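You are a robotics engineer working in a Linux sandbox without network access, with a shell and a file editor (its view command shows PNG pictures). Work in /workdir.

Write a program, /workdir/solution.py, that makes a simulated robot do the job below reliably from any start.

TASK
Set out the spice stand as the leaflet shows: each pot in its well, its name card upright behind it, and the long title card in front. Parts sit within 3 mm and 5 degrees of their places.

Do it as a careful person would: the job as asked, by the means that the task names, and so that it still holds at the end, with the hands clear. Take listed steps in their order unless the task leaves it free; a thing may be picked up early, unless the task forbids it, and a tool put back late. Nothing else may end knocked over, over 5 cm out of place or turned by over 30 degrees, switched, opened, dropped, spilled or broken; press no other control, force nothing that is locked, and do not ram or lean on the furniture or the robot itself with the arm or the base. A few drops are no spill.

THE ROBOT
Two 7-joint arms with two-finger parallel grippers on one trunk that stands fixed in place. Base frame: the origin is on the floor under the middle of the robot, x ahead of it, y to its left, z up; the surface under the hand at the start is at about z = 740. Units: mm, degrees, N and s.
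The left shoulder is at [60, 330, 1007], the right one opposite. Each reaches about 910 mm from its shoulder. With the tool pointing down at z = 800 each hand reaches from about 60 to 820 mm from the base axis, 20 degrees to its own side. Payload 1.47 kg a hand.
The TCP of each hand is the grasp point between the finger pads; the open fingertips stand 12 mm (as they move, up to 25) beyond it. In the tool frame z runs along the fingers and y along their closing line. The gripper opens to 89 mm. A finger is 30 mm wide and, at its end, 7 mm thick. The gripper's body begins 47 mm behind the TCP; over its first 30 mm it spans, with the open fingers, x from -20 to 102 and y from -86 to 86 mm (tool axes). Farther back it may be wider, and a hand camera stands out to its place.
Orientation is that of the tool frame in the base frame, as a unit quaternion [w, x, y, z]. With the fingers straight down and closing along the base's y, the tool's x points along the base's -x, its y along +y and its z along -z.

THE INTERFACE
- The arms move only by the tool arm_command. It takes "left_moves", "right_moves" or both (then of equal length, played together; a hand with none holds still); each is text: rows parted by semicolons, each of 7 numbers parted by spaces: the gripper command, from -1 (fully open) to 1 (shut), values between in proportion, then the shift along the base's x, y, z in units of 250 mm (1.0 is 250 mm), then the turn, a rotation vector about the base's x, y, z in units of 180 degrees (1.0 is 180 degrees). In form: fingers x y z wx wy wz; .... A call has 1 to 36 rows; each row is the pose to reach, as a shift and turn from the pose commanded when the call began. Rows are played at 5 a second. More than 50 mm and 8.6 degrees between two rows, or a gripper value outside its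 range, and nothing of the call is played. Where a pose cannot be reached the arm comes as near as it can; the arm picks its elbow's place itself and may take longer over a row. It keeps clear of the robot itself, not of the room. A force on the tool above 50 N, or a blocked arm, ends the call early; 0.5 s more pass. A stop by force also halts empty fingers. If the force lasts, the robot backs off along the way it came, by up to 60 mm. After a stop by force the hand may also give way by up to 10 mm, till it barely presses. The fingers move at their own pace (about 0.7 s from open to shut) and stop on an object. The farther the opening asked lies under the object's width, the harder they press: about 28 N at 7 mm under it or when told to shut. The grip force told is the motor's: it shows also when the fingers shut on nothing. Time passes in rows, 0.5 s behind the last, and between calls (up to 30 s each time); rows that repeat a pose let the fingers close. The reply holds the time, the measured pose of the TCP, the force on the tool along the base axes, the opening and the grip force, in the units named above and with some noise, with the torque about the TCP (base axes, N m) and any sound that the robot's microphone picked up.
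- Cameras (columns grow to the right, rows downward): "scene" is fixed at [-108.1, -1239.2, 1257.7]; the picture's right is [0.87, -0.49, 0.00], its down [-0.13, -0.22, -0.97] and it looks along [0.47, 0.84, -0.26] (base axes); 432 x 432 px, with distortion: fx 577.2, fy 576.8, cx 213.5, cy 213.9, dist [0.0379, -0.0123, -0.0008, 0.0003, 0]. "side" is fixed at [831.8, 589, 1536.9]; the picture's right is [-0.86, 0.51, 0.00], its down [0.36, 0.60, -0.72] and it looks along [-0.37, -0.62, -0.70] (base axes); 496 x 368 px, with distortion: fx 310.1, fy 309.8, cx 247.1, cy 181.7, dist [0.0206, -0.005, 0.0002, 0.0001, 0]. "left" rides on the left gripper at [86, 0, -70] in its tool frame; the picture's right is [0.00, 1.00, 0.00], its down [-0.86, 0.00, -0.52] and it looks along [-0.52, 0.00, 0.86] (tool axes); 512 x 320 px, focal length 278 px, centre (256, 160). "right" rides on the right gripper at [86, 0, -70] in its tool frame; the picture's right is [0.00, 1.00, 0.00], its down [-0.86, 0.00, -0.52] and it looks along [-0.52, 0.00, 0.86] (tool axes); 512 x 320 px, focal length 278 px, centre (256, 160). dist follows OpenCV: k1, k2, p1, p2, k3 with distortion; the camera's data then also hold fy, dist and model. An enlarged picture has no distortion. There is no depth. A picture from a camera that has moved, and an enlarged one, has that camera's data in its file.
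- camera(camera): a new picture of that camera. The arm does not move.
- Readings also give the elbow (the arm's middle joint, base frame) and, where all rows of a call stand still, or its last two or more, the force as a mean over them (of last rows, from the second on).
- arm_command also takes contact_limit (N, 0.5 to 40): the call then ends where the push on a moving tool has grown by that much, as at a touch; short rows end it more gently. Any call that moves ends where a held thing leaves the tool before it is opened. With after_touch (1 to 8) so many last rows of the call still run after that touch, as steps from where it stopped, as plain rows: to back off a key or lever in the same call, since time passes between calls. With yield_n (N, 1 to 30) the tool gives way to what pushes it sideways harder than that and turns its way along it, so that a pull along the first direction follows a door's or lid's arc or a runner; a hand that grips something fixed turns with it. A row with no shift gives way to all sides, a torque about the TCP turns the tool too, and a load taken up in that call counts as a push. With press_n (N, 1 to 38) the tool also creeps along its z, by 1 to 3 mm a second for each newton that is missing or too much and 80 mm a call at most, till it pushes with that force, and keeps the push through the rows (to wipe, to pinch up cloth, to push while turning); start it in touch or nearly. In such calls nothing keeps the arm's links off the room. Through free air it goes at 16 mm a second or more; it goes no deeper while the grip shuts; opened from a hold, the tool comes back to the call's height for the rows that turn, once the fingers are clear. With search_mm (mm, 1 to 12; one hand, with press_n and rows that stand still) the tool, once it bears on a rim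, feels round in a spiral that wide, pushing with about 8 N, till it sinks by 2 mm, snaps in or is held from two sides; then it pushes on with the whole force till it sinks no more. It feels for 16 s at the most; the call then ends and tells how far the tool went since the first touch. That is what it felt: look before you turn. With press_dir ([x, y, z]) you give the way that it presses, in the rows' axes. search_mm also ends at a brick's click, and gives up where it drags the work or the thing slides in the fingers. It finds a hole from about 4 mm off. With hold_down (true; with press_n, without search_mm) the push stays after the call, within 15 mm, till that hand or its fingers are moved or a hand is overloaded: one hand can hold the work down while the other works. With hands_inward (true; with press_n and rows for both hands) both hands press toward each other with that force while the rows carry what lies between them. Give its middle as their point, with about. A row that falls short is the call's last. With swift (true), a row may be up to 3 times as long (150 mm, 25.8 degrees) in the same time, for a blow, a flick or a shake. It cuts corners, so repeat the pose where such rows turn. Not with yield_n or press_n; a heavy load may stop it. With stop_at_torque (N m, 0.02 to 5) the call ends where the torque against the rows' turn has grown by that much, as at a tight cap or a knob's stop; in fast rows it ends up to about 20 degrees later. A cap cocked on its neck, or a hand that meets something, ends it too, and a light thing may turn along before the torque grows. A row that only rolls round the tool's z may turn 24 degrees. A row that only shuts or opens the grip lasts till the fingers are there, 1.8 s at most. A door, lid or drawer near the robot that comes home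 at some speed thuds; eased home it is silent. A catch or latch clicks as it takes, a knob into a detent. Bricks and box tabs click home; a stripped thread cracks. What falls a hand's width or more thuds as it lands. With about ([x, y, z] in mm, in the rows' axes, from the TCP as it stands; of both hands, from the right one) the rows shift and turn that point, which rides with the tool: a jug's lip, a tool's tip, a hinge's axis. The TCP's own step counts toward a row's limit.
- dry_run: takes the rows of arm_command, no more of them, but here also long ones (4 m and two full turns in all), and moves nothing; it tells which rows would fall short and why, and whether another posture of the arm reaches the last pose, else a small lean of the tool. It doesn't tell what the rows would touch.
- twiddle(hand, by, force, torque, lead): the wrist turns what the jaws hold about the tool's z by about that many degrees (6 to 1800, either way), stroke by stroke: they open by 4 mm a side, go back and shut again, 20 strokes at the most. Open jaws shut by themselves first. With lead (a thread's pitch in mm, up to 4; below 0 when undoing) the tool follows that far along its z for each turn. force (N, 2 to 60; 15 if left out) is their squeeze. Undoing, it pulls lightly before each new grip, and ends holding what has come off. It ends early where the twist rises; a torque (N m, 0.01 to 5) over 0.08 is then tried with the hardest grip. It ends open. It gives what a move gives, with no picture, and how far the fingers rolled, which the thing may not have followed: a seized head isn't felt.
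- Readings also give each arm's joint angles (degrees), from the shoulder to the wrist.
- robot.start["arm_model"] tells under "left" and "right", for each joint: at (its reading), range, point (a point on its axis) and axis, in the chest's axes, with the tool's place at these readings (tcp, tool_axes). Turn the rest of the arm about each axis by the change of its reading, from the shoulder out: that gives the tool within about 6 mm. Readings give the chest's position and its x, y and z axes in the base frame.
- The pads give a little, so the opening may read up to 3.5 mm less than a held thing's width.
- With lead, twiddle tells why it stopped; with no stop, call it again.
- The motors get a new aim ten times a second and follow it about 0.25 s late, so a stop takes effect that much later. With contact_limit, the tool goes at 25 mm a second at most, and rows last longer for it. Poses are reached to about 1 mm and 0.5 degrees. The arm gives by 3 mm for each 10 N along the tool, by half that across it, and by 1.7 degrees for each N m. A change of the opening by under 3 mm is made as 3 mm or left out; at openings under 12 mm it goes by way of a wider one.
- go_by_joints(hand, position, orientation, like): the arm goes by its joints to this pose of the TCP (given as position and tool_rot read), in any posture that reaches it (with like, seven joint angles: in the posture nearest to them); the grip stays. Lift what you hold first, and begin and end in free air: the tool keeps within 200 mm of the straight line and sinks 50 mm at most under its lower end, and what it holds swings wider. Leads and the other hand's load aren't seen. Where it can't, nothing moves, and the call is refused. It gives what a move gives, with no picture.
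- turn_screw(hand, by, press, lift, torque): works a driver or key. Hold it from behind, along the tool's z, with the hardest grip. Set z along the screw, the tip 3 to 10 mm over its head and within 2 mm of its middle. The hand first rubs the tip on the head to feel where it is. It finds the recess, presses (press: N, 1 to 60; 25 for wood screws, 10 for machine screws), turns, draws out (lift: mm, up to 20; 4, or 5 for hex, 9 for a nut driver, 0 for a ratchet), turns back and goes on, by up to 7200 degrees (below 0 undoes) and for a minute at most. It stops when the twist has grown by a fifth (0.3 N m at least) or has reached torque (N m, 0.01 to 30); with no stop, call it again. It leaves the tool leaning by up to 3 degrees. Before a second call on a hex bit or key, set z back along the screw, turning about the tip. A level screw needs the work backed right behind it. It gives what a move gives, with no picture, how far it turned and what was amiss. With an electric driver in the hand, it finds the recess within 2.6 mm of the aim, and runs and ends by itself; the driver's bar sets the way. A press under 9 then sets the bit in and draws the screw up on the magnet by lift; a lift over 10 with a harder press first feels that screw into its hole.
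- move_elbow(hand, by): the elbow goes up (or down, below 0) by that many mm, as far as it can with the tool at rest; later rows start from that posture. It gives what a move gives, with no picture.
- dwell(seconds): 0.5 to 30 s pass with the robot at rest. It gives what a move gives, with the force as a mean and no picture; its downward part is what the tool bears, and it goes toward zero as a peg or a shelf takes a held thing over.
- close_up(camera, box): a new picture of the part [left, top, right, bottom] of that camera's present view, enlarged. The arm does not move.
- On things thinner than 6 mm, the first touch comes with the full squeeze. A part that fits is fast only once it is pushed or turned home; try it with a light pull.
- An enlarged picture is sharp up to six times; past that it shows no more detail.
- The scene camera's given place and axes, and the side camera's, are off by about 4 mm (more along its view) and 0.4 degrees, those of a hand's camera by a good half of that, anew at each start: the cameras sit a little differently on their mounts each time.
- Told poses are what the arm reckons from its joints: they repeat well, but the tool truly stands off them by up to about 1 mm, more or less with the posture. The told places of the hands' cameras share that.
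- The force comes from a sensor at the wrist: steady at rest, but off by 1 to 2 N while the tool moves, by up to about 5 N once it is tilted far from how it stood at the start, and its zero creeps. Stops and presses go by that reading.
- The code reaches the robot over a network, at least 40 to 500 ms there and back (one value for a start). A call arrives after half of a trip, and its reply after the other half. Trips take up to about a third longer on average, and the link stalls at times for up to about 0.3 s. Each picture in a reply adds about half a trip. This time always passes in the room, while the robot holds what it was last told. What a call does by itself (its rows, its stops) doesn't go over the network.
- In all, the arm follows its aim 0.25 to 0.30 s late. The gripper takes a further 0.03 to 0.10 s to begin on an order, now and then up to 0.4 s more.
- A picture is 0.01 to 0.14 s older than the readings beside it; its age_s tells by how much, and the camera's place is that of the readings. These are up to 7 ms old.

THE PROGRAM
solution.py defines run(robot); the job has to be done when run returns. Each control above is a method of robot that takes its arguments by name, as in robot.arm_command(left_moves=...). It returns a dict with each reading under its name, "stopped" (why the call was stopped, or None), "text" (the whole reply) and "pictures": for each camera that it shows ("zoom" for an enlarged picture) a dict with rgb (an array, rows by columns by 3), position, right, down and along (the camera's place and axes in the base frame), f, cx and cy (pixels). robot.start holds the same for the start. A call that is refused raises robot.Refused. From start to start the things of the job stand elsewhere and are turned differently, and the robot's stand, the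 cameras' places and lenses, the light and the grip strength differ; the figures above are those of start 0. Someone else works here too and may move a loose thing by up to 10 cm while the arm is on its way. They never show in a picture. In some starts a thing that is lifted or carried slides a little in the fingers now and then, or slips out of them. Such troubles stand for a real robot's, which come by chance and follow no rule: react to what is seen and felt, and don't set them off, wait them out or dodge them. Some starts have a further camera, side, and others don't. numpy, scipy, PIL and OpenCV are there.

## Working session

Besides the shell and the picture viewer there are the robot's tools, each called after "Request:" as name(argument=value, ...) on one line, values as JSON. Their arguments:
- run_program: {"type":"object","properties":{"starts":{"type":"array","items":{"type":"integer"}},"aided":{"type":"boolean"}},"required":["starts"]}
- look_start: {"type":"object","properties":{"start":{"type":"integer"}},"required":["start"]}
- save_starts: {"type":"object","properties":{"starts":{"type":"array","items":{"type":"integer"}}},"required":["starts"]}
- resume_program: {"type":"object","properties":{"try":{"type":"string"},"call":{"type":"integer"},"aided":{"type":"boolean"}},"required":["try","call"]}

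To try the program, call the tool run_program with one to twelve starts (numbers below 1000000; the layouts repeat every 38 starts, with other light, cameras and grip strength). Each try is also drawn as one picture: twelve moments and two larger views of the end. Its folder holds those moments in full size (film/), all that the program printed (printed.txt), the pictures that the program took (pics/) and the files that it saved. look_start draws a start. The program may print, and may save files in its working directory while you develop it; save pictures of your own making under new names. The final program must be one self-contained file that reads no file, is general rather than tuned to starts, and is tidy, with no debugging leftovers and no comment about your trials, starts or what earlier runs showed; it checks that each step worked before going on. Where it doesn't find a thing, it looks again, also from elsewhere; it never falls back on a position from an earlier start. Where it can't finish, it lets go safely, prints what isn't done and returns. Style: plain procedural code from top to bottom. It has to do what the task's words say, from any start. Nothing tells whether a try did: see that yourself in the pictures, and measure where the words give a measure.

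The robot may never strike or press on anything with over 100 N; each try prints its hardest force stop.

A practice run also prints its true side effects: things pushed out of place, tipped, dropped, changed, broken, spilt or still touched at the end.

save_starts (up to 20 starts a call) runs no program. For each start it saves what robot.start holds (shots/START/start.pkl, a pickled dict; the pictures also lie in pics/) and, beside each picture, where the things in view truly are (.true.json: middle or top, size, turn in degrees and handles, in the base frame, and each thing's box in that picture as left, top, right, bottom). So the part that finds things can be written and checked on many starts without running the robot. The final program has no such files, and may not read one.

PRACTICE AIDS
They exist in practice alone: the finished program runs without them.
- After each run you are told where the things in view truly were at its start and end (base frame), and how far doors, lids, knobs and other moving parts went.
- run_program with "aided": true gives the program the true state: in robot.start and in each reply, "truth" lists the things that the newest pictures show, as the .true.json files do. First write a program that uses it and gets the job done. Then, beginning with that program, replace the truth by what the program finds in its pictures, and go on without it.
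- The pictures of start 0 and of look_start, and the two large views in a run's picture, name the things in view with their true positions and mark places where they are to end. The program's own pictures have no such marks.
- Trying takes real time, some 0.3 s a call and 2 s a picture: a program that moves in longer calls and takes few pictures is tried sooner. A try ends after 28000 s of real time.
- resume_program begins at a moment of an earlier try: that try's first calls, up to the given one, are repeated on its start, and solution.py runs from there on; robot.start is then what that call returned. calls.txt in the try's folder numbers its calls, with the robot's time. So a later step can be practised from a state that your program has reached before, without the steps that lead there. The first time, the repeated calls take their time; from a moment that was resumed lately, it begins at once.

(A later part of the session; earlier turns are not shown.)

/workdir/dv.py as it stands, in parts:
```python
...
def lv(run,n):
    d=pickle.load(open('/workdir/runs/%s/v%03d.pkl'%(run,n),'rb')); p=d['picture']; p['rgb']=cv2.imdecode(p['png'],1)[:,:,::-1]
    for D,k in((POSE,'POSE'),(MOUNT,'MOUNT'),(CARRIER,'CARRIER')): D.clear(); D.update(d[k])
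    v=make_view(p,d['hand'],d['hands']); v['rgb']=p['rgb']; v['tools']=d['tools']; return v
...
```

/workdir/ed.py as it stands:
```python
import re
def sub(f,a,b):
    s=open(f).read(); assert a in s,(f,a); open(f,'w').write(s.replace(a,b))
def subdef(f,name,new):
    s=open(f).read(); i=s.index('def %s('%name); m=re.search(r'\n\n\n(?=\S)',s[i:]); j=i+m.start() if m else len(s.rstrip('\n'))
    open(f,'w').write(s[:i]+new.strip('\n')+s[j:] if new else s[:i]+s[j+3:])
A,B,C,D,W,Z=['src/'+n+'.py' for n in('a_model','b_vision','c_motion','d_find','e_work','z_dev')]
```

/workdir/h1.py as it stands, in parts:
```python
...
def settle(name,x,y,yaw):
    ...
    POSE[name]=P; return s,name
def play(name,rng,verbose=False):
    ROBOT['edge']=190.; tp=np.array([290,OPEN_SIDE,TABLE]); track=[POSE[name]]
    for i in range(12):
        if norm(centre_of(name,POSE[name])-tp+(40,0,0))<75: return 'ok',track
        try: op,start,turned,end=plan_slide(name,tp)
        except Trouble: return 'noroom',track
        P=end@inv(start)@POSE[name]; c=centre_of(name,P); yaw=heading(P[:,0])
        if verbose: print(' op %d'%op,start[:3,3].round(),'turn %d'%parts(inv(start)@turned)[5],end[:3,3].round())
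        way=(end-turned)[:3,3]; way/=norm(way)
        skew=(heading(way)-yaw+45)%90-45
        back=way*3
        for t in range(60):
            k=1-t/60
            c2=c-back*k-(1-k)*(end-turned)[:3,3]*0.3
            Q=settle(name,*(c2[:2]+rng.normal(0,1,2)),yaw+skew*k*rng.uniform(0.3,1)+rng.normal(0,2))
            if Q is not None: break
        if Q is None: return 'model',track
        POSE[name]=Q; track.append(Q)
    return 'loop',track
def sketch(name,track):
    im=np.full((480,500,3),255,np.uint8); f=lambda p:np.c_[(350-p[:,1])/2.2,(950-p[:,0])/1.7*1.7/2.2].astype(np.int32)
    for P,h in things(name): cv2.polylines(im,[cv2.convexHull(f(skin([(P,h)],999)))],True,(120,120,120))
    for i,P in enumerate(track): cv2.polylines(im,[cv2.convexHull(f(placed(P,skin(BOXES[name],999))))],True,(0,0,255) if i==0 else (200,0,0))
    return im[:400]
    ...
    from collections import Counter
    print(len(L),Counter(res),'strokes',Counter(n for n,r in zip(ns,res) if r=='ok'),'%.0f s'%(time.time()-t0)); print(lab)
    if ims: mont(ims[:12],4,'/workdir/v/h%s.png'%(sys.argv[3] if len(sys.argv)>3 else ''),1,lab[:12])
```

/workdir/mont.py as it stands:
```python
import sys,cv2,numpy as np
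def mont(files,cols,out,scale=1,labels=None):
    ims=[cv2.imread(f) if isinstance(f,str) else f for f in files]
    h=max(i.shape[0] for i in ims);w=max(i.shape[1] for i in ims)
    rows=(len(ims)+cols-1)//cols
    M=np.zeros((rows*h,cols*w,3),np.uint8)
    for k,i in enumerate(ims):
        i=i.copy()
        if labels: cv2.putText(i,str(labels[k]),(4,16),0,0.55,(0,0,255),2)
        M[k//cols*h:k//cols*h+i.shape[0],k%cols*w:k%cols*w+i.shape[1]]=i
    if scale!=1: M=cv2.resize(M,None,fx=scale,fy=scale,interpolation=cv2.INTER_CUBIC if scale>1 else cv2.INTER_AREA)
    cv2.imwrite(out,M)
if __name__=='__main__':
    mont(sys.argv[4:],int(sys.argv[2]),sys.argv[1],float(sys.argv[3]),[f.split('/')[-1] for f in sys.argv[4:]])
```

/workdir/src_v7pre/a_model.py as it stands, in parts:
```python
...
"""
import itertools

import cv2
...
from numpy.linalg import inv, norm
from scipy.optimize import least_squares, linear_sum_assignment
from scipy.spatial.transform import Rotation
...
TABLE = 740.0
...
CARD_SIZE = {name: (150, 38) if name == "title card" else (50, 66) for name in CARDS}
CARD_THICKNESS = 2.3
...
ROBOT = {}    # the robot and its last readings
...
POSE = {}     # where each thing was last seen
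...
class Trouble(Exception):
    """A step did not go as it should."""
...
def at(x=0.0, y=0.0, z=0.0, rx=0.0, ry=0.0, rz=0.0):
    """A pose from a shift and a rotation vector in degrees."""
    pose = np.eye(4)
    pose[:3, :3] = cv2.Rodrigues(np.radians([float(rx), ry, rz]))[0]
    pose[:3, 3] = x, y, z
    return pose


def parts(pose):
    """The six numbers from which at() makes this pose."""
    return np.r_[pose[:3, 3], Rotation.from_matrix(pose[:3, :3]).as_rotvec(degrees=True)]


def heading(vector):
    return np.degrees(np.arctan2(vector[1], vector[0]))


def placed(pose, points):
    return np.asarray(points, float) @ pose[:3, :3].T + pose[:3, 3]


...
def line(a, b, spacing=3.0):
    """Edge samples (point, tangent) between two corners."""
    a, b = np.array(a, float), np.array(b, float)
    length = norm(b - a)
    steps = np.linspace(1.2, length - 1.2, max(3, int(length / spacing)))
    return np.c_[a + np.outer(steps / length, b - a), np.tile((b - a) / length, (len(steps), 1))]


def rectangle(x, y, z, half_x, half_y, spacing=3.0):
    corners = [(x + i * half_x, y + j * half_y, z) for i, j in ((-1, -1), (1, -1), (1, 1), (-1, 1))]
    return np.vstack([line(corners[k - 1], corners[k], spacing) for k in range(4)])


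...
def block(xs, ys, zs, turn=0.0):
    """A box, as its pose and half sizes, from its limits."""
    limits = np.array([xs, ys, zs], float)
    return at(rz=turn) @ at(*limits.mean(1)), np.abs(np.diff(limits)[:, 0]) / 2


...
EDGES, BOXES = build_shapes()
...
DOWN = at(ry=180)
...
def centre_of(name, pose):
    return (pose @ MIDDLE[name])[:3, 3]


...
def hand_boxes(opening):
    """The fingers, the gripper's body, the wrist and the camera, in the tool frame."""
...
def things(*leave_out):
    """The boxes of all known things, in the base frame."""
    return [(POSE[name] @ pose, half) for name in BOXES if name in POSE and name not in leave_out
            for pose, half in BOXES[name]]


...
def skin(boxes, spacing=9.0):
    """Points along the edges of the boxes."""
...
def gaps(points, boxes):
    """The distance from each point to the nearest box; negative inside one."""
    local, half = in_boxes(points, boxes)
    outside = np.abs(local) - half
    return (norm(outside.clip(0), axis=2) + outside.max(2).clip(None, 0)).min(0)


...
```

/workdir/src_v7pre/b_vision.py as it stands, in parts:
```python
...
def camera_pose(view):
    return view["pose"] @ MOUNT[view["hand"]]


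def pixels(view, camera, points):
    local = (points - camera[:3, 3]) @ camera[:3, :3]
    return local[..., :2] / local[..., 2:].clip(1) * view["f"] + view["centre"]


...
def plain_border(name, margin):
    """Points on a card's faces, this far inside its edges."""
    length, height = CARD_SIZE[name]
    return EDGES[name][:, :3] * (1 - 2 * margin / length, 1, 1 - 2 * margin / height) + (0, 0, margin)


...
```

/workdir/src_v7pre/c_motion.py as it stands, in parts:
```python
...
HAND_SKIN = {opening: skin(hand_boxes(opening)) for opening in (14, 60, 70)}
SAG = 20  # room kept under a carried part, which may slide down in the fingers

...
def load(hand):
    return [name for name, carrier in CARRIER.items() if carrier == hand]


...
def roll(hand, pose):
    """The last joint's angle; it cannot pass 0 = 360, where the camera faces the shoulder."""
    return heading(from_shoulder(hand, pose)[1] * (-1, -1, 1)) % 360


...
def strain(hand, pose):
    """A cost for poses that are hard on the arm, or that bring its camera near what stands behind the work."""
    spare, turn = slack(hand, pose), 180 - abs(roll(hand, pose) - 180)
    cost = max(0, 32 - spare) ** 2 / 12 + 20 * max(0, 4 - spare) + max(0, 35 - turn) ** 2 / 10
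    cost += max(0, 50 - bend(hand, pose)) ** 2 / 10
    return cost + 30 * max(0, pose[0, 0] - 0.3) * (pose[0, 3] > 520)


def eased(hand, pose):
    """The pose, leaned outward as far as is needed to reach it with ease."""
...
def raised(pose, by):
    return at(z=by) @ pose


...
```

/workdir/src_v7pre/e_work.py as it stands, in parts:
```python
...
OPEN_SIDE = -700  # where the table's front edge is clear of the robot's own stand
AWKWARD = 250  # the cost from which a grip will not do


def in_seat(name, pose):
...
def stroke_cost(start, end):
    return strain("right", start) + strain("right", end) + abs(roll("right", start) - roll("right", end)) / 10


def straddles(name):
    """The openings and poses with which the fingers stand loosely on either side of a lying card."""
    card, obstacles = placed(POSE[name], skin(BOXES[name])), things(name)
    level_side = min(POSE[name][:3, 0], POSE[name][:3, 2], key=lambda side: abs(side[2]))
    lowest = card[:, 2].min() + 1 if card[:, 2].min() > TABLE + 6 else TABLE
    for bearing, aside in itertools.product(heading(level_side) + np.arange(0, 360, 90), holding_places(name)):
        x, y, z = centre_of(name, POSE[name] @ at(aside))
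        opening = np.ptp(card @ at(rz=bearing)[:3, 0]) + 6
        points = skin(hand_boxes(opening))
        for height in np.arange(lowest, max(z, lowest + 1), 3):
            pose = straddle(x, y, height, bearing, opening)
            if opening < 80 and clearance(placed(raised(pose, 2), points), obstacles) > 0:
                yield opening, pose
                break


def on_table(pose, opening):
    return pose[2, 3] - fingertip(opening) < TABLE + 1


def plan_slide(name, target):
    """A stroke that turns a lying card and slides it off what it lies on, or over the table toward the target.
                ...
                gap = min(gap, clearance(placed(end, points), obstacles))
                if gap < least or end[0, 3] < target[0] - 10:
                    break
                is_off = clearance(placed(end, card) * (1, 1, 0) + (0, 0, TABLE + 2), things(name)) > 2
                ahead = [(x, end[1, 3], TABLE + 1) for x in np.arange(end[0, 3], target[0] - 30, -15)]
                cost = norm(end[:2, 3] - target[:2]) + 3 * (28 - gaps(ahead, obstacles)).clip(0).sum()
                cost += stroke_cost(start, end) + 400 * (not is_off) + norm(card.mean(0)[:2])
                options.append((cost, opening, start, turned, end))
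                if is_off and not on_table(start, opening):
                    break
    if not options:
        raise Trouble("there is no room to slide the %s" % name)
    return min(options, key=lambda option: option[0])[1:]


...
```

Request:
resume_program(try="066_start430", call=251, aided=true)

```text
start 430: the program crashed; ended at 598 s after 38 calls; force stops 0; side effects: none; picture: runs/068_start430/film.png
truly, at the start (base frame, mm): spice stand middle [655.0, -37.0, 768.0], turned -85.0 degrees; paprika pot middle [665.0, 163.0, 771.0], turned -81.0 degrees; paprika name card middle [730.0, -388.0, 785.0], turned -101.0 degrees; turmeric pot middle [573.0, 231.0, 771.0], turned -81.0 degrees; turmeric name card middle [756.0, -246.0, 785.0], turned -101.0 degrees; oregano pot middle [744.0, 175.0, 771.0], turned -81.0 degrees; oregano name card middle [678.0, -232.0, 785.0], turned -101.0 degrees; salt pot middle [652.0, 244.0, 771.0], turned -81.0 degrees; salt name card middle [651.0, -373.0, 785.0], turned -101.0 degrees; pepper pot middle [586.0, 150.0, 771.0], turned -81.0 degrees; pepper name card middle [743.0, -317.0, 785.0], turned -101.0 degrees; sumac pot middle [744.0, 265.0, 771.0], turned -31.0 degrees; sumac name card middle [665.0, -302.0, 785.0], turned -101.0 degrees; long title card middle [586.0, -288.0, 771.0], turned -101.0 degrees; grey pot board middle [658.0, 203.0, 746.0], turned -81.0 degrees; red lead middle [606.0, -560.0, 743.0]
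truly, at the end (base frame, mm): spice stand middle [618.0, -37.0, 768.0], turned -83.0 degrees; paprika pot middle [568.0, 31.0, 776.0], turned -97.0 degrees; paprika name card middle [679.0, -325.0, 762.0], turned -90.0 degrees; turmeric pot middle [576.0, -42.0, 776.0], turned -104.0 degrees; turmeric name card middle [756.0, -237.0, 785.0], turned -100.0 degrees; oregano pot middle [584.0, -115.0, 776.0], turned -105.0 degrees; oregano name card middle [677.0, -222.0, 785.0], turned -100.0 degrees; salt pot middle [652.0, 40.0, 802.0], turned -94.0 degrees; salt name card middle [690.0, 45.0, 816.0], turned -83.0 degrees; pepper pot middle [659.0, -33.0, 802.0], turned -115.0 degrees; pepper name card middle [699.0, -28.0, 816.0], turned -83.0 degrees; sumac pot middle [668.0, -106.0, 802.0], turned -94.0 degrees; sumac name card middle [707.0, -102.0, 816.0], turned -83.0 degrees; long title card middle [585.0, -279.0, 771.0], turned -100.0 degrees; grey card board middle [664.0, -293.0, 752.0], turned -100.0 degrees; red plug middle [715.0, -523.0, 747.0], turned -90.0 degrees
start card [684.0, -329.0, 762.0] -88.0 77 F [-0.9, 0.4, 0.1] [ 655.  -301.5  910.6]
centre 4N pressed card [684.0, -329.0, 762.0] -88.0 77 F [0.0, 0.6, 3.7] [ 684.8 -329.4  787.5]
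centre 4N moved card [684.0, -330.0, 762.0] -89.0 77 F [2.0, 2.1, 2.1] [ 683.7 -338.1  787.2]
centre 4N moved card [684.0, -331.0, 762.0] -89.0 77 F [0.9, 2.3, 3.3] [ 680.6 -350.8  787.5]
centre 1.5N pressed card [683.0, -331.0, 762.0] -89.0 77 F [-0.1, 0.0, 1.8] [ 684.5 -331.3  787.7]
centre 1.5N moved card [683.0, -331.0, 762.0] -89.0 77 F [-0.6, -0.1, 2.1] [ 686.3 -319.1  787.8]
centre 1.5N moved card [683.0, -330.0, 762.0] -89.0 77 F [0.0, -0.6, 0.9] [ 688.4 -306.8  787.9]
foot 4N pressed card [683.0, -330.0, 762.0] -89.0 77 F [-0.7, 0.8, 3.6] [ 703.3 -334.6  782.8]
foot 4N moved card [682.0, -333.0, 762.0] -89.0 77 F [1.2, 2.4, 3.4] [ 702.2 -344.3  782.6]
foot 4N moved card [680.0, -338.0, 762.0] -89.0 76 F [1.0, 2.9, 4.5] [ 699.3 -355.9  782.3]
centre 12N pressed card [680.0, -339.0, 762.0] -89.0 76 F [-3.8, 0.1, 12.2] [ 682.1 -338.1  786.9]
centre 12N moved card [680.0, -337.0, 762.0] -89.0 76 F [-0.6, -5.9, 11.2] [ 684.9 -332.5  786.4]
centre 12N moved card [681.0, -328.0, 762.0] -90.0 76 F [-0.3, -5.1, 11.0] [ 687.4 -320.7  786.2]
Traceback (most recent call last):
  File "solution.py", line 1845, in run
    t=stroke("centre 12N",P(c+(0,0,3),180),-12*ex,12)
  File "solution.py", line 1831, in stroke
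    rise("right",50)
    ~~~~^^^^^^^^^^^^
  File "solution.py", line 1305, in rise
    move(hand, eased(hand, raised(AIM[hand], by)), step=15, still=3)
    ~~~~^^^^^^^^^^^^^^^^^^^^^^^^^^^^^^^^^^^^^^^^^^^^^^^^^^^^^^^^^^^^
  File "solution.py", line 699, in move
    raise Trouble("the %s arm was stopped: %s" % (hand, stopped or "it fell short"))
<run_path>.Trouble: the right arm was stopped: it fell short
```

```bash
cd /workdir; cat > o3.py <<'EOF'
from dv import *
import pickle
print(pickle.load(open(glob.glob('shots/*/start.pkl')[0],'rb'))['arm_model']['right'])
ims=[];lab=[]
for r in ['061_start13','061_start14','062_start25','062_start28','062_start31','060_start4','060_start6','060_start9']:
    fs=sorted(glob.glob('runs/%s/v*.pkl'%r))
    v=lv(r,5)   # first right overview of the stand
    vs=[lv(r,n) for n in (1,8)]
    vs=[lv(r,n) for n in range(1,10)]; lv(r,12)
    X,Y=np.meshgrid(np.arange(1000,500,-1.25),np.arange(400,-600,-1.25),indexing='ij')
    out=np.zeros(X.shape+(3,),np.uint8)
    for v in (vs[0],vs[4],vs[7]):
        s=pixels(v,camera_pose(v),np.stack([X,Y,740+0*X],-1)).astype(np.float32)
        im=cv2.remap(np.ascontiguousarray(v['rgb'][:,:,::-1]),s[...,0],s[...,1],cv2.INTER_LINEAR)
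        ok=(s>0).all(2)&(s<v['size']).all(2); out[ok]=im[ok]
    for x in (900,800,700): cv2.line(out,(0,int((1000-x)/1.25)),(800,int((1000-x)/1.25)),(0,255,0))
    ims.append(out); lab.append(r)
mont(ims,2,'v/a.png',1,lab)
EOF
python3 o3.py
```

```text
{'at': [-11.8, -17.02, -32.0, 126.86, -9.57, 68.04, 141.05], 'range': [[-175.0, 175.0], [-116.0, 118.0], [-175.0, 175.0], [-3.0, 181.0], [-175.0, 175.0], [-95.0, 178.0], [-175.0, 175.0]], 'point': [[60.0, -330.0, 0.0], [60.0, -330.0, 0.0], [-24.0, -312.5, 280.2], [12.0, -348.4, 293.2], [272.8, -576.4, 235.6], [272.8, -576.4, 235.6], [331.8, -624.1, 138.5]], 'axis': [[0.0, 0.0, 1.0], [0.2045, 0.9789, 0.0], [-0.2865, 0.0599, 0.9562], [0.6694, 0.7265, 0.1551], [0.7203, -0.5836, -0.375], [0.6298, 0.7767, 0.001], [-0.0002, 0.0014, -1.0]], 'slides': [False, False, False, False, False, False, False], 'tcp': [331.8, -623.9, -11.3], 'tool_axes': [[-1.0, 0.0015, 0.0002], [0.0015, 1.0, 0.0014], [-0.0002, 0.0014, -1.0]]}
```

View /workdir/v/a.png

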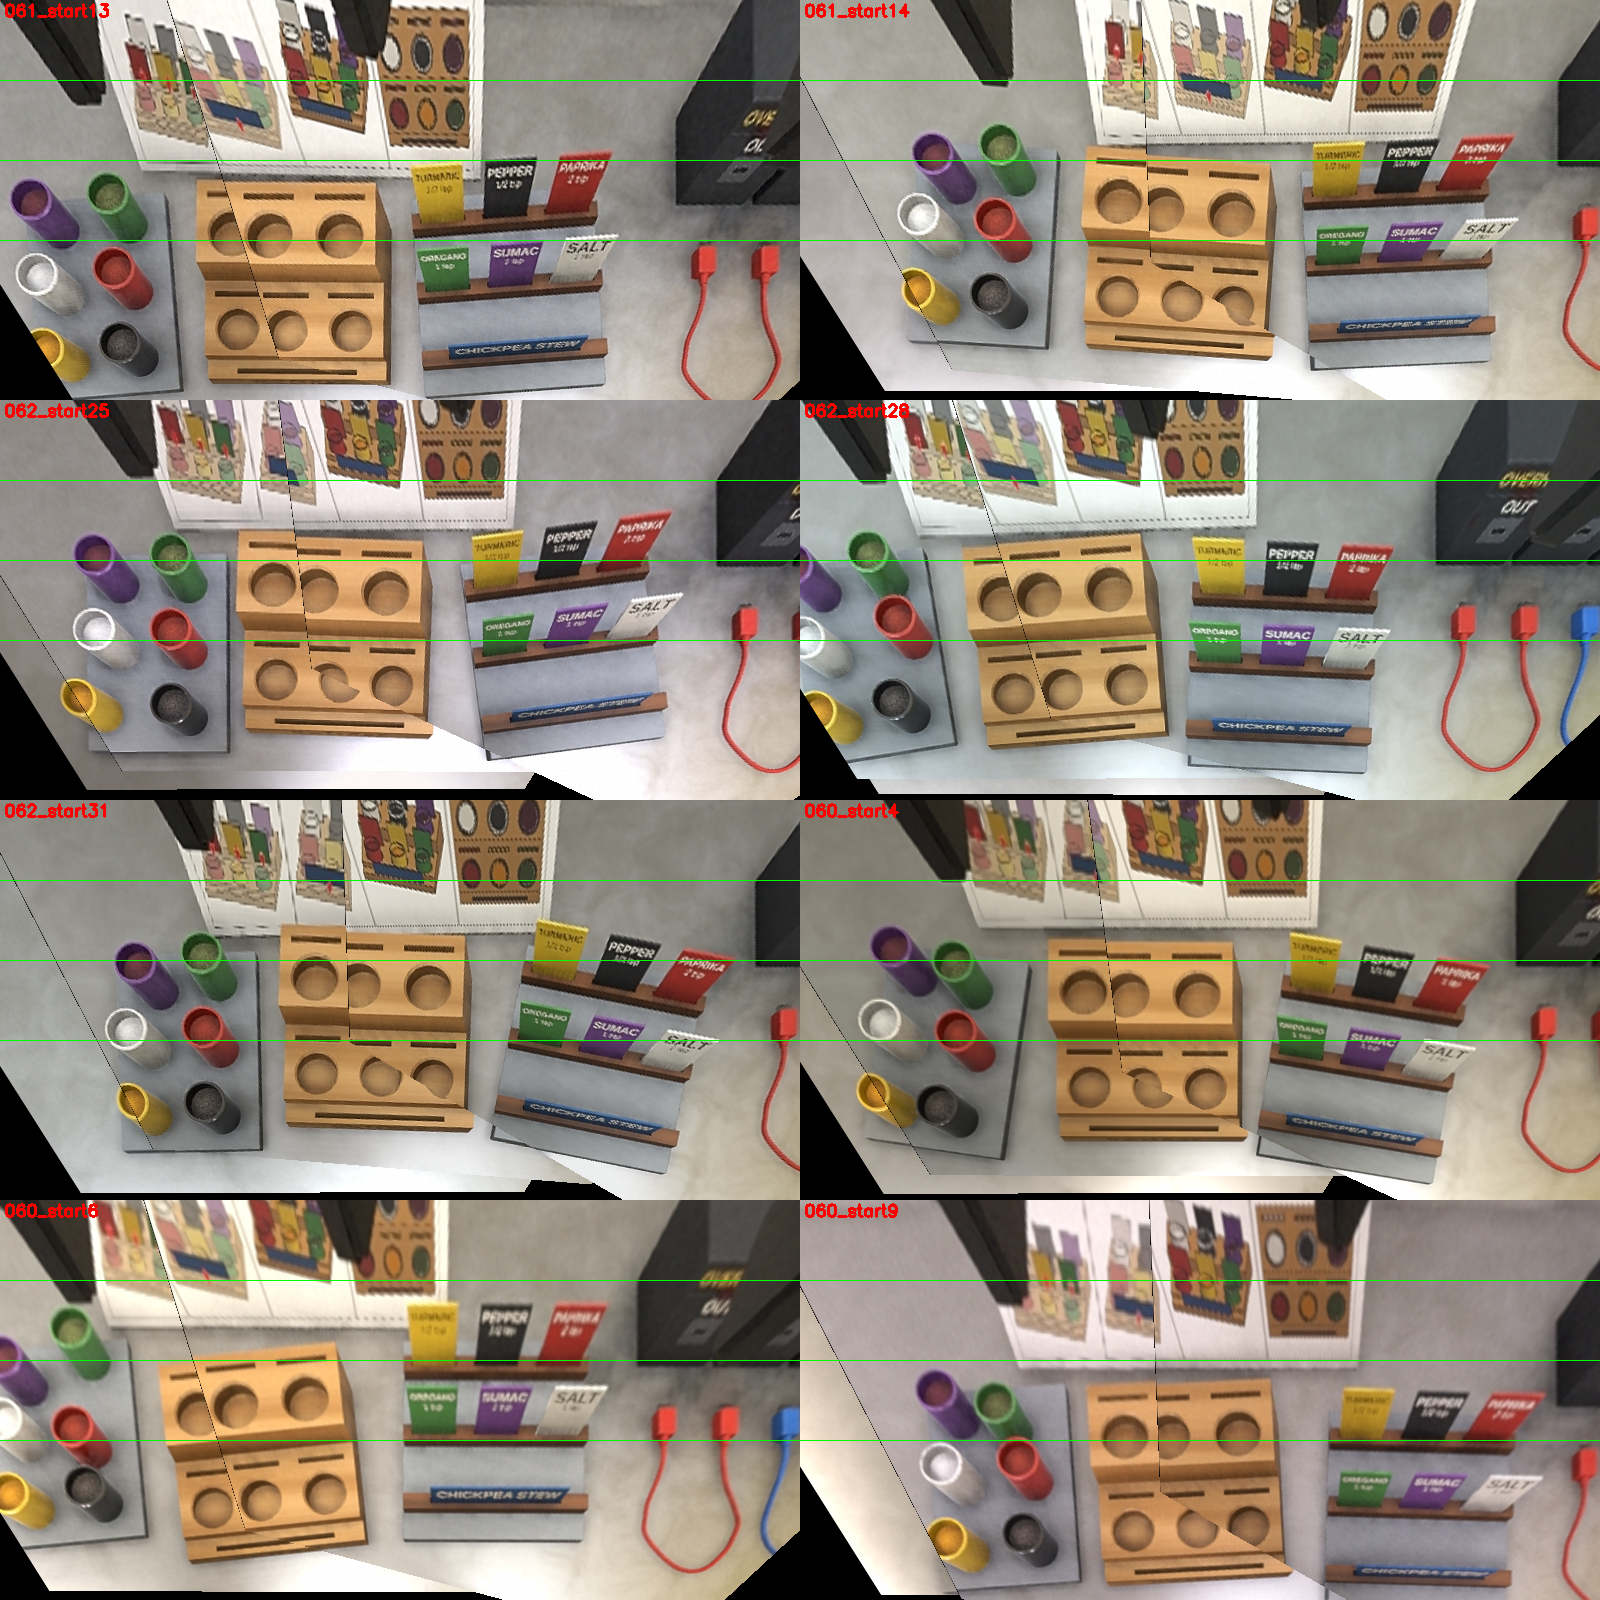

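```bash
cd /workdir; cat > p18.py <<'EOF'
from ed import *
sub(A,'import itertools\n','import heapq\nimport itertools\n')
sub(A,'import least_squares, linear_sum_assignment','import least_squares, linear_sum_assignment, linprog')
open(A,'a').write('''

def cells(points):
    return ((points[..., :2] + (0, 1000)) / 2).astype(np.int32).clip(0, 999)


def relief(boxes):
    """A map of how high the boxes stand over the table."""
    heights = np.full((1000, 1000), TABLE, np.float32)
    for corners in sorted((skin([box], 999) for box in boxes), key=lambda corners: corners[:, 2].max()):
        cv2.fillConvexPoly(heights, cv2.convexHull(cells(corners)), corners[:, 2].max())
    return heights


def ground(heights, points):
    spots = cells(points)
    return heights[spots[..., 1], spots[..., 0]]


def underside(boxes):
    """Points round the faces of a hand's boxes that look along the fingers, with a little room to spare."""
    return np.vstack([placed(pose, rectangle(0, 0, z, x + 1.5, y + 1.5, 4)[:, :3]) for pose, (x, y, z) in boxes])
''')
for f in ('straddles','on_table'): subdef(W,f,'')
subdef(W,'plan_slide','''
def settled(name, pose, heights):
    """The pose in which a card comes to lie from this one."""
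    centre, rim = centre_of(name, pose), placed(pose, plain_border(name, 3)[::2])
    spread = np.c_[(rim - centre)[:, :2], np.ones(len(rim))]
    slope_x, slope_y, z = linprog((0, 0, 1), -spread, -ground(heights, rim), bounds=(None, None)).x
    normal = np.array([-slope_x, -slope_y, 1]) * np.copysign(1, pose[2, 1])
    tilt = Rotation.align_vectors([normal], [pose[:3, 1]])[0].as_rotvec(degrees=True)
    return at(*centre[:2], z + CARD_THICKNESS / 2, *tilt) @ at(*-centre) @ pose


def push_bearings(name, pose):
    """The ways to push a lying card: the bearing, how far that is off square, and how far off its edge's middle."""
    sides = [(heading(sense * pose[:3, axis]), size / 2)
             for axis, size in zip((0, 2), CARD_SIZE[name]) for sense in (1, -1)]
    bearings = [side + skew for side, _ in sides for skew in (0, -10, 10, -20, 20)]
    for bearing in bearings + [heading(POSE["rack"][:, 0]) + turn for turn in (0, 90, 180, 270)]:
        skews = [((bearing - side + 180) % 360 - 180, depth) for side, depth in sides]
        yield min(((bearing, skew, depth * np.sin(np.radians(skew))) for skew, depth in skews if abs(skew) < 55),
                  key=lambda way: abs(way[2]))


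def pushers(rim, frame, ideal, heights, lengths):
    """The ways to set the fingers behind a card's rim to push it along the frame's x, best first.

    Each is a price, the opening, the hand's pose, and the height that it needs for each of these lengths.
    """
    rim = placed(inv(frame), rim)
    for aside, (turn, opening) in itertools.product((0, -7, 7, -14, 14), ((0, 16), (90, 0), (180, 16), (270, 0))):
        edge = rim[np.abs(rim[:, 1] - ideal - aside) < 18]
        if not len(edge):
            continue
        pose = eased("right", frame @ at(edge[:, 0].min() - 20, ideal + aside, TABLE + 40, rz=turn) @ DOWN)
        points = placed(inv(frame) @ pose, UNDERSIDE[opening])
        bottom = points[:, 2].min()
        tips = points[points[:, 2] < bottom + 12]
        back = edge[:, 0].min() - 2 - tips[:, 0].max(), ideal + aside - tips[:, 1].mean(), -bottom
        pose, points, tips = frame @ at(*back) @ inv(frame) @ pose, points + back, tips + back
        swept = placed(frame, points) + lengths[:, None, None] * frame[:3, 0]
        needed = np.maximum.accumulate((ground(heights, swept) - points[:, 2]).max(1))
        top = edge[edge[:, 0] < edge[:, 0].min() + 8, 2].max()
        touching = tips[tips[:, 2] + needed[0] < top - 0.5, 1] - ideal
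        if len(touching):
            price = max(0, touching.min() + 10, 10 - touching.max()) ** 2 / 4
            yield price, opening, pose, needed[needed < top - 1.4]


def pushes(name, pose, heights):
    """The pushes that a lying card allows: a price, the card's pose after it, the opening and the hand's poses."""
    rim, inner = placed(pose, EDGES[name][:, :3]), placed(pose, plain_border(name, 3)[::2])
    centre, lengths = centre_of(name, pose), np.arange(0, 330, 6.0)
    for bearing, skew, offset in push_bearings(name, pose):
        frame = at(*centre[:2], rz=bearing)
        under = ground(heights, inner + lengths[:, None, None] * frame[:3, 0])
        depth, is_off = under - inner[:, 2], under.max(1) == TABLE
        free = np.logical_and.accumulate((depth < depth[0].clip(0) + 3).all(1)).sum()
        done = 0
        for price, opening, start, needed in pushers(rim, frame, offset / 2, heights, lengths[:free + 1]):
            count = min(free, len(needed) - 1)
            if count > 0 and needed[0] > TABLE + 1 and is_off[:count].any():
                count = min(count, is_off.argmax() + 2)
            if count < 3 or strain("right", raised(start, needed[0])) > 60:
                continue
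            for k in range(count - 1, 1, -3):
                first, shift = raised(start, needed[k + 1]), at(*lengths[k] * frame[:3, 0])
                last = at(*(lengths[k] + 4) * frame[:3, 0]) @ first
                after = shift @ at(*centre, rz=skew * is_off[k]) @ at(*-centre) @ pose
                yield price + offset ** 2 / 10 + lengths[k] / 2, after, opening, first, last
            done = max(done, count)
            if done == free and price == 0 and strain("right", first) < 5:
                break


def plan_slide(name, target, tried):
    """The first of the pushes that bring a lying card to the target: the opening and the hand's poses.

    Pushes like those tried before cost more, as does a way through other people's things beside the rack.
    """
    heights, (x, y) = relief(things(name)), POSE["rack"][:2, 3]
    foreign = [block((420, 1200), (-1200, y - 160), (0, 999)), block((x + 165, 1200), (-1200, 900), (0, 999))]
    order, queue, reached = itertools.count(1), [(0, 0, 0, POSE[name], None, None)], {}
    while queue and len(reached) < 120:
        _, _, cost, pose, stroke, opener = heapq.heappop(queue)
        place = (*np.round(centre_of(name, pose)[:2] / 14), round(heading(pose[:, 0]) % 180 / 20))
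        if place in reached:
            continue
        distance = norm(centre_of(name, pose) - target)
        if stroke:
            extra = stroke_cost(*stroke[1:]) + 100 * sum(norm(parts(inv(stroke[1]) @ old)) < 20 for old in tried)
            extra += (-gaps(np.linspace(stroke[1][:3, 3], centre_of(name, pose), 8), foreign)).clip(0).sum()
            heapq.heappush(queue, (cost + extra + distance, next(order), cost + extra, pose, None, opener))
            continue
        if opener and distance < 30:
            return opener
        reached[place] = (distance + cost / 4, opener)
        for price, after, *stroke in pushes(name, settled(name, pose, heights) if opener else pose, heights):
            centre = centre_of(name, after)
            if centre[0] > target[0] - 15:
                total = cost + price + 40
                heapq.heappush(queue, (total + norm(centre - target), next(order), total, after, stroke,
                                       opener or stroke))
    options = [option for option in reached.values() if option[1]]
    if not options:
        raise Trouble("there is no room to slide the %s" % name)
    return min(options, key=lambda option: option[0])[1]
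''')
sub(C,'SAG = 20','UNDERSIDE = {opening: underside(hand_boxes(opening)) for opening in (0, 16)}\nSAG = 20')
EOF
python3 p18.py; python3 - <<'EOF'
import re
s=open('/workdir/h1.py').read()
i=s.index('def play'); j=s.index('def sketch')
s=s[:i]+'''def play(name,rng,verbose=False):
    ROBOT['edge']=190.; tp=np.array([290,OPEN_SIDE,TABLE]); track=[POSE[name]]; tried=[]
    for i in range(12):
        if norm(centre_of(name,POSE[name])-tp+(40,0,0))<75: return 'ok',track
        t=time.time()
        try: op,start,end=plan_slide(name,tp,tried)
        except Trouble: return 'noroom',track
        tried.append(start); TT.append(time.time()-t)
        way=(end-start)[:3,3]; l=norm(way); way/=l
        P=at(*way*(l-4))@POSE[name]; c=centre_of(name,P); yaw=heading(P[:,0])
        skew=(heading(way)-yaw+45)%90-45
        if verbose: print(' op %d'%op,start[:3,3].round(),start[:3,2],'roll %d skew %d'%(roll('right',start),skew),end[:3,3].round(),'%.1f s'%TT[-1])
        for t in range(60):
            k=1-t/60
            c2=c-(1-k)*way*l*0.3
            Q=settle(name,*(c2[:2]+rng.normal(0,1.5,2)),yaw+skew*k*min(1,l/40)*rng.uniform(0.6,1)+rng.normal(0,2))
            if Q is not None and centre_of(name,Q)[2]<c[2]+3+t/5: break
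        if Q is None: return 'model',track
        POSE[name]=Q; track.append(Q)
    return 'loop',track
TT=[]
'''+s[j:]
s=s.replace("print(lab)","print(lab,'plan time mean %.1f max %.1f'%(np.mean(TT),max(TT)))")
open('/workdir/h1.py','w').write(s)
EOF
for s in 0 1 3 5; do OMP_NUM_THREADS=1 timeout 140 python3 h1.py $s $((s+1)); done
```

```text
 op 16 [ 636. -135.  779.] [ 0.  0. -1.] roll 62 skew 0 [ 639. -113.  779.] 6.0 s
 op 0 [699. -71. 774.] [ 0. -0. -1.] roll 254 skew 13 [505. -93. 774.] 5.1 s
 op 16 [444. -52. 764.] [-0. -0. -1.] roll 229 skew -10 [ 419. -373.  764.] 1.2 s
 op 16 [ 440. -366.  764.] [-0. -0. -1.] roll 254 skew -20 [ 324. -666.  764.] 5.5 s
38 Counter({'ok': 1}) strokes Counter({4: 1}) 18 s
['0 pepp ok 4'] plan time mean 4.5 max 6.0
 op 16 [ 551. -215.  788.] [-0. -0. -1.] roll 246 skew -20 [ 525. -355.  788.] 48.5 s
 op 0 [ 611. -401.  764.] [-0. -0. -1.] roll 273 skew 0 [ 559. -398.  764.] 5.6 s
 op 16 [ 472. -351.  764.] [-0. -0. -1.] roll 248 skew -20 [ 362. -596.  764.] 3.9 s
 op 0 [ 394. -601.  764.] [-0.  0. -1.] roll 181 skew -19 [ 340. -670.  764.] 0.7 s
38 Counter({'ok': 1}) strokes Counter({4: 1}) 59 s
['1 titl ok 4'] plan time mean 14.7 max 48.5
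 op 0 [ 790. -297.  789.] [ 0.12  0.01 -0.99] roll 262 skew 9 [ 774. -295.  789.] 10.4 s
 op 16 [ 744. -244.  784.] [-0. -0. -1.] roll 243 skew -9 [ 732. -276.  784.] 8.4 s
 op 16 [ 732. -275.  784.] [-0. -0. -1.] roll 252 skew 0 [ 692. -455.  784.] 6.9 s
 op 0 [ 736. -491.  764.] [ 0.  0. -1.] roll 101 skew 10 [ 486. -485.  764.] 7.1 s
 op 0 [ 442. -440.  764.] [-0.  0. -1.] roll 175 skew -19 [ 393. -573.  764.] 7.0 s
 op 0 [ 412. -580.  764.] [-0.  0. -1.] roll 189 skew -9 [ 405. -594.  764.] 15.3 s
 op 0 [ 416. -594.  764.] [-0.  0. -1.] roll 176 skew -19 [ 347. -675.  764.] 0.8 s
38 Counter({'ok': 1}) strokes Counter({7: 1}) 56 s
['3 pepp ok 7'] plan time mean 8.0 max 15.3
 op 0 [714. -35. 777.] [ 0.05  0.02 -1.  ] roll 164 skew 18 [ 753. -282.  777.] 41.6 s
 op 0 [ 803. -310.  766.] [ 0.17  0.   -0.98] roll 97 skew 4 [ 485. -361.  766.] 25.9 s
 op 0 [ 441. -329.  764.] [-0.  0. -1.] roll 167 skew -20 [ 371. -643.  764.] 6.0 s
 op 0 [ 423. -697.  764.] [-0. -0. -1.] roll 312 skew 10 [ 353. -694.  764.] 1.0 s
38 Counter({'ok': 1}) strokes Counter({4: 1}) 75 s
['5 oreg ok 4'] plan time mean 18.6 max 41.6
```

```bash
cd /workdir; cat > p19.py <<'EOF'
from ed import *
subdef(W,'pushers','''
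def pusher(rim, frame, aside, turn, opening):
    """The hand's pose behind a card's rim, to push along the frame's x; and the top of the edge that it meets.

    The hand's lowest point is at height 0.
    """
    rim = placed(inv(frame), rim)
    apart = np.abs(rim[:, 1] - aside)
    edge = rim[apart < apart.min() + 17]
    near = edge[:, 0].min()
    pose = inv(frame) @ eased("right", frame @ at(near - 20, aside, TABLE + 40, rz=turn) @ DOWN)
    points = placed(pose, UNDERSIDE[opening])
    tips = points[points[:, 2] < points[:, 2].min() + 12]
    shift = at(near - 2 - tips[:, 0].max(), aside - tips[:, 1].mean(), -tips[:, 2].min())
    return frame @ shift @ pose, edge[edge[:, 0] < near + 8, 2].max()
''')
subdef(W,'pushes','''
def pushes_along(rim, frame, offset, heights, lengths, tried):
    """For each of these lengths that a card can be pushed: the least price, the opening and the hand's pose."""
    best = {}
    for aside in (0, -7, 7, -14, 14):
        for turn, opening in ((0, 16), (90, 0), (180, 16), (270, 0)):
            pose, top = pusher(rim, frame, offset / 2 + aside, turn, opening)
            points = placed(pose, UNDERSIDE[opening])
            swept = points + np.r_[0, lengths + 4][:, None, None] * frame[:3, 0]
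            needed = np.maximum.accumulate((ground(heights, swept) - points[:, 2]).max(1))[1:]
            for length, height in zip(lengths, needed[needed < top - 1.4]):
                if length == lengths[0]:
                    touching = placed(inv(frame), points[points[:, 2] + height < top - 0.5])[:, 1] - offset / 2
                    price = max(0, touching.min() + 10, 10 - touching.max()) ** 2 / 4
                    price += strain("right", raised(pose, height)) + abs(roll("right", pose) - 225) / 20
                    price += 100 * sum(np.allclose(raised(pose, height), old, atol=LIKE) for old in tried)
                if price < best.get(length, [AWKWARD])[0]:
                    best[length] = price, opening, raised(pose, height)
        if best.get(lengths[-1], [AWKWARD])[0] < 20:
            break
    return best


def pushes(name, pose, heights, tried):
    """The pushes that a lying card allows: a price, the card's pose after it, the opening and the hand's poses."""
    rim, inner = placed(pose, EDGES[name][:, :3]), placed(pose, plain_border(name, 3)[::2])
    centre, lengths = centre_of(name, pose), np.arange(0, 330, 7)
    for bearing, skew, offset in push_bearings(name, pose):
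        frame = at(*centre[:2], rz=bearing)
        under = ground(heights, inner + lengths[:, None, None] * frame[:3, 0])
        depth, is_off = under - inner[:, 2], under.max(1) == TABLE
        free = np.logical_and.accumulate((depth < depth[0].clip(0) + 3).all(1))
        drop = lengths[is_off].min(initial=999)
        tries = lengths[free & (lengths > 10) & ((lengths % 28 == 14) | ~np.roll(free, -1) | (lengths == drop + 7))]
        choices = pushes_along(rim, frame, offset, heights, tries, tried) if len(tries) else {}
        for length, (price, opening, start) in choices.items():
            if length <= drop + 7 or on_table(start, opening):
                after = at(*centre + length * frame[:3, 0], rz=skew * (length >= drop)) @ at(*-centre) @ pose
                end = at(*(length + 4) * frame[:3, 0]) @ start
                yield price + offset ** 2 / 10 + length / 2 + 40, after, (opening, start, end)


def search_pushes(name, target, heights, tried):
    """The first of the pushes that bring a lying card nearest to the target, and how near that is."""
    order, queue, reached = itertools.count(1), [(0, 0, 0, POSE[name], [])], {}
    while queue and len(reached) < 80:
        _, _, cost, pose, strokes = heapq.heappop(queue)
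        place = (*np.round(centre_of(name, pose)[:2] / 14), round(heading(pose[:, 0]) % 180 / 20))
        if place in reached or (strokes and stroke_cost(*strokes[-1][1:]) > 120):
            continue
        reached[place] = norm(centre_of(name, pose) - target) if strokes else np.inf, strokes[:1]
        if reached[place][0] < 40:
            break
        for price, after, stroke in pushes(name, settled(name, pose, heights) if strokes else pose, heights, tried):
            centre = centre_of(name, after)
            if centre[0] > target[0] - 15:
                rank = cost + price + 1.3 * norm(centre - target)
                heapq.heappush(queue, (rank, next(order), cost + price, after, strokes + [stroke]))
    return min(reached.values(), key=lambda option: option[0])
''')
subdef(W,'plan_slide','''
def plan_slide(name, target, tried):
    """The next push toward the target: the opening and the hand's poses. It is not one of those tried before.

    As far as it can, it keeps off other people's things beside the rack and behind it.
    """
    (x, y), options = POSE["rack"][:2, 3], []
    for leeway in (0, 30, 999):
        foreign = [block((420 + leeway, 2000), (-1500, y - 185 - leeway), (0, TABLE + 9)),
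                   block((x + 90 + leeway, 2000), (-1500, y - 180 - leeway), (0, TABLE + 130)),
                   block((x + 170 + leeway, 2000), (y - 80, 900), (0, TABLE + 130))]
        options.append(search_pushes(name, target, relief(things(name) + foreign), tried))
        if options[-1][0] < 200:
            break
    _, strokes = min(options, key=lambda option: option[0])
    if not strokes:
        raise Trouble("there is no room to slide the %s" % name)
    return strokes[0]
''')
sub(W,'def settled(','''def on_table(pose, opening):
    return placed(pose, underside(hand_boxes(opening)))[:, 2].min() < TABLE + 1


def settled(''')
sub(W,'AWKWARD = 250  # the cost from which a grip will not do\n','AWKWARD = 250  # the cost from which a grip will not do\nLIKE = np.array([0.1, 0.1, 0.1, 9])  # how far the columns of two poses may differ for them to count as one\n')
sub(W,'on_table(start, opening):\n                after','placed(start, UNDERSIDE[opening])[:, 2].min() < TABLE + 1:\n                after')
EOF
python3 p19.py; (OMP_NUM_THREADS=1 timeout 560 python3 h1.py 0 14 a & OMP_NUM_THREADS=1 timeout 560 python3 h1.py 40 54 b; wait)
```

```text
38 Counter({'ok': 12, 'noroom': 1, 'loop': 1}) strokes Counter({4: 3, 5: 3, 3: 3, 6: 1, 10: 1, 7: 1}) 89 s
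['40 turm noroom 1', '41 turm ok 6', '42 suma ok 10', '44 pepp ok 7', '51 pepp loop 12'] plan time mean 1.2 max 15.5
38 Counter({'ok': 14}) strokes Counter({3: 4, 7: 3, 9: 2, 5: 2, 6: 2, 4: 1}) 103 s
['0 pepp ok 7', '2 pepp ok 9', '3 pepp ok 7', '5 oreg ok 6', '7 oreg ok 7', '9 pepp ok 9', '13 oreg ok 6'] plan time mean 1.3 max 7.1
```

```bash
cd /workdir; for s in 2 9 40 42 51; do echo == $s; OMP_NUM_THREADS=1 timeout 140 python3 h1.py $s $((s+1)) c$s| cut -c1-110; done; python3 mont.py v/a.png 3 1 v/hc2.png v/hc9.png v/hc40.png v/hc42.png v/hc51.png; python3 -c "
import cv2,numpy as np
cv2.imwrite('v/a.png',cv2.resize(np.hstack([cv2.imread('v/hc%d.png'%s)[:400,130:500] for s in (2,9,40,42,51)]),None,fx=1,fy=1))"
```

```text
== 2
 op 16 [ 720. -167.  784.] [-0. -0. -1.] roll 248 skew 9 [ 710. -247.  784.] 2.0 s
 op 0 [ 651. -288.  764.] [ 0. -0. -1.] roll 267 skew 10 [ 669. -287.  764.] 2.3 s
 op 0 [ 668. -286.  764.] [-0. -0. -1.] roll 260 skew 0 [ 686. -287.  764.] 3.1 s
 op 0 [ 783. -288.  765.] [ 0.09  0.01 -1.  ] roll 273 skew 10 [ 459. -324.  765.] 6.0 s
 op 0 [ 401. -371.  764.] [-0.  0. -1.] roll 186 skew 0 [ 401. -353.  764.] 0.3 s
 op 0 [ 465. -300.  764.] [ 0. -0. -1.] roll 267 skew 0 [ 447. -300.  764.] 0.2 s
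 op 16 [ 453. -298.  764.] [-0. -0. -1.] roll 178 skew 0 [ 435. -299.  764.] 0.2 s
 op 16 [ 394. -267.  764.] [-0. -0. -1.] roll 245 skew -20 [ 318. -584.  764.] 0.2 s
 op 0 [ 323. -589.  764.] [-0.  0. -1.] roll 205 skew -10 [ 299. -659.  764.] 0.1 s
38 Counter({'ok': 1}) strokes Counter({9: 1}) 15 s
['2 pepp ok 9'] plan time mean 1.6 max 6.0
== 9
 op 0 [ 810. -310.  779.] [ 0.17  0.01 -0.98] roll 22 skew 0 [ 817. -327.  779.] 4.4 s
 op 16 [ 782. -334.  790.] [ 0.05 -0.   -1.  ] roll 305 skew 9 [ 792. -348.  790.] 3.4 s
 op 16 [ 810. -329.  780.] [ 0.17  0.   -0.98] roll 288 skew -10 [ 816. -346.  780.] 3.8 s
 op 16 [ 815. -345.  780.] [ 0.19 -0.   -0.98] roll 102 skew -10 [ 824. -390.  780.] 1.9 s
 op 0 [ 883. -428.  768.] [ 0.48 -0.06 -0.87] roll 289 skew 0 [ 783. -450.  768.] 1.8 s
 op 0 [ 695. -464.  764.] [-0.  0. -1.] roll 115 skew 0 [ 713. -459.  764.] 0.8 s
 op 0 [ 804. -436.  766.] [ 0.21 -0.03 -0.98] roll 281 skew -12 [ 710. -441.  766.] 0.4 s
 op 0 [ 719. -459.  764.] [ 0.  0. -1.] roll 94 skew -10 [ 450. -428.  764.] 0.3 s
 op 16 [ 412. -378.  764.] [-0. -0. -1.] roll 260 skew -10 [ 325. -663.  764.] 0.1 s
38 Counter({'ok': 1}) strokes Counter({9: 1}) 17 s
['9 pepp ok 9'] plan time mean 1.9 max 4.4
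== 40
 op 0 [600. -41. 788.] [ 0. -0. -1.] roll 244 skew 0 [618. -41. 788.] 0.8 s
38 Counter({'noroom': 1}) strokes Counter() 1 s
['40 turm noroom 1'] plan time mean 0.8 max 0.8
== 42
 op 16 [ 699. -360.  784.] [-0. -0. -1.] roll 255 skew -19 [ 713. -316.  784.] 6.9 s
 op 16 [ 748. -228.  788.] [-0. -0. -1.] roll 236 skew -10 [ 717. -295.  788.] 5.1 s
 op 16 [ 712. -289.  784.] [-0. -0. -1.] roll 255 skew 9 [ 693. -389.  784.] 2.9 s
 op 0 [ 632. -427.  771.] [-0. -0. -1.] roll 268 skew 1 [ 650. -431.  771.] 2.3 s
 op 0 [ 748. -431.  788.] [-0. -0. -1.] roll 277 skew 9 [ 702. -431.  788.] 0.8 s
 op 0 [ 707. -440.  771.] [ 0. -0. -1.] roll 284 skew 9 [ 689. -442.  771.] 0.4 s
 op 0 [ 692. -438.  771.] [-0. -0. -1.] roll 276 skew 0 [ 674. -437.  771.] 0.5 s
 op 0 [ 578. -429.  764.] [-0. -0. -1.] roll 270 skew -8 [ 595. -432.  764.] 0.3 s
 op 0 [ 692. -440.  764.] [ 0.  0. -1.] roll 96 skew 0 [ 451. -425.  764.] 0.2 s
 op 16 [ 424. -376.  764.] [-0. -0. -1.] roll 250 skew -20 [ 303. -618.  764.] 0.1 s
38 Counter({'ok': 1}) strokes Counter({10: 1}) 19 s
['42 suma ok 10'] plan time mean 1.9 max 6.9
== 51
 op 0 [ 727. -160.  788.] [-0. -0. -1.] roll 247 skew -5 [ 745. -162.  788.] 16.0 s
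 op 16 [ 778. -121.  790.] [ 0.15  0.04 -0.99] roll 258 skew 10 [ 798. -383.  790.] 11.9 s
 op 0 [ 853. -434.  766.] [ 0.45 -0.06 -0.89] roll 270 skew -10 [ 780. -425.  766.] 0.7 s
 op 0 [ 687. -417.  764.] [ 0.  0. -1.] roll 76 skew -20 [ 704. -423.  764.] 0.9 s
 op 0 [ 703. -417.  764.] [ 0.  0. -1.] roll 79 skew -9 [ 720. -423.  764.] 2.5 s
 op 0 [ 718. -416.  764.] [ 0.  0. -1.] roll 96 skew 10 [ 736. -416.  764.] 0.5 s
 op 0 [ 828. -416.  766.] [ 0.31 -0.03 -0.95] roll 276 skew 9 [ 810. -416.  766.] 3.4 s
 op 0 [ 711. -427.  764.] [ 0. -0. -1.] roll 289 skew 20 [ 728. -423.  764.] 3.5 s
 op 0 [ 824. -417.  767.] [ 0.29 -0.03 -0.96] roll 290 skew 10 [ 752. -435.  767.] 1.0 s
 op 0 [ 658. -443.  764.] [-0.  0. -1.] roll 105 skew -10 [ 704. -439.  764.] 0.8 s
 op 0 [ 800. -425.  766.] [ 0.17 -0.02 -0.98] roll 278 skew -2 [ 502. -433.  766.] 0.6 s
 op 16 [ 513. -440.  764.] [-0. -0. -1.] roll 195 skew 0 [ 439. -442.  764.] 0.2 s
38 Counter({'loop': 1}) strokes Counter() 42 s
['51 pepp loop 12'] plan time mean 3.5 max 16.0
```

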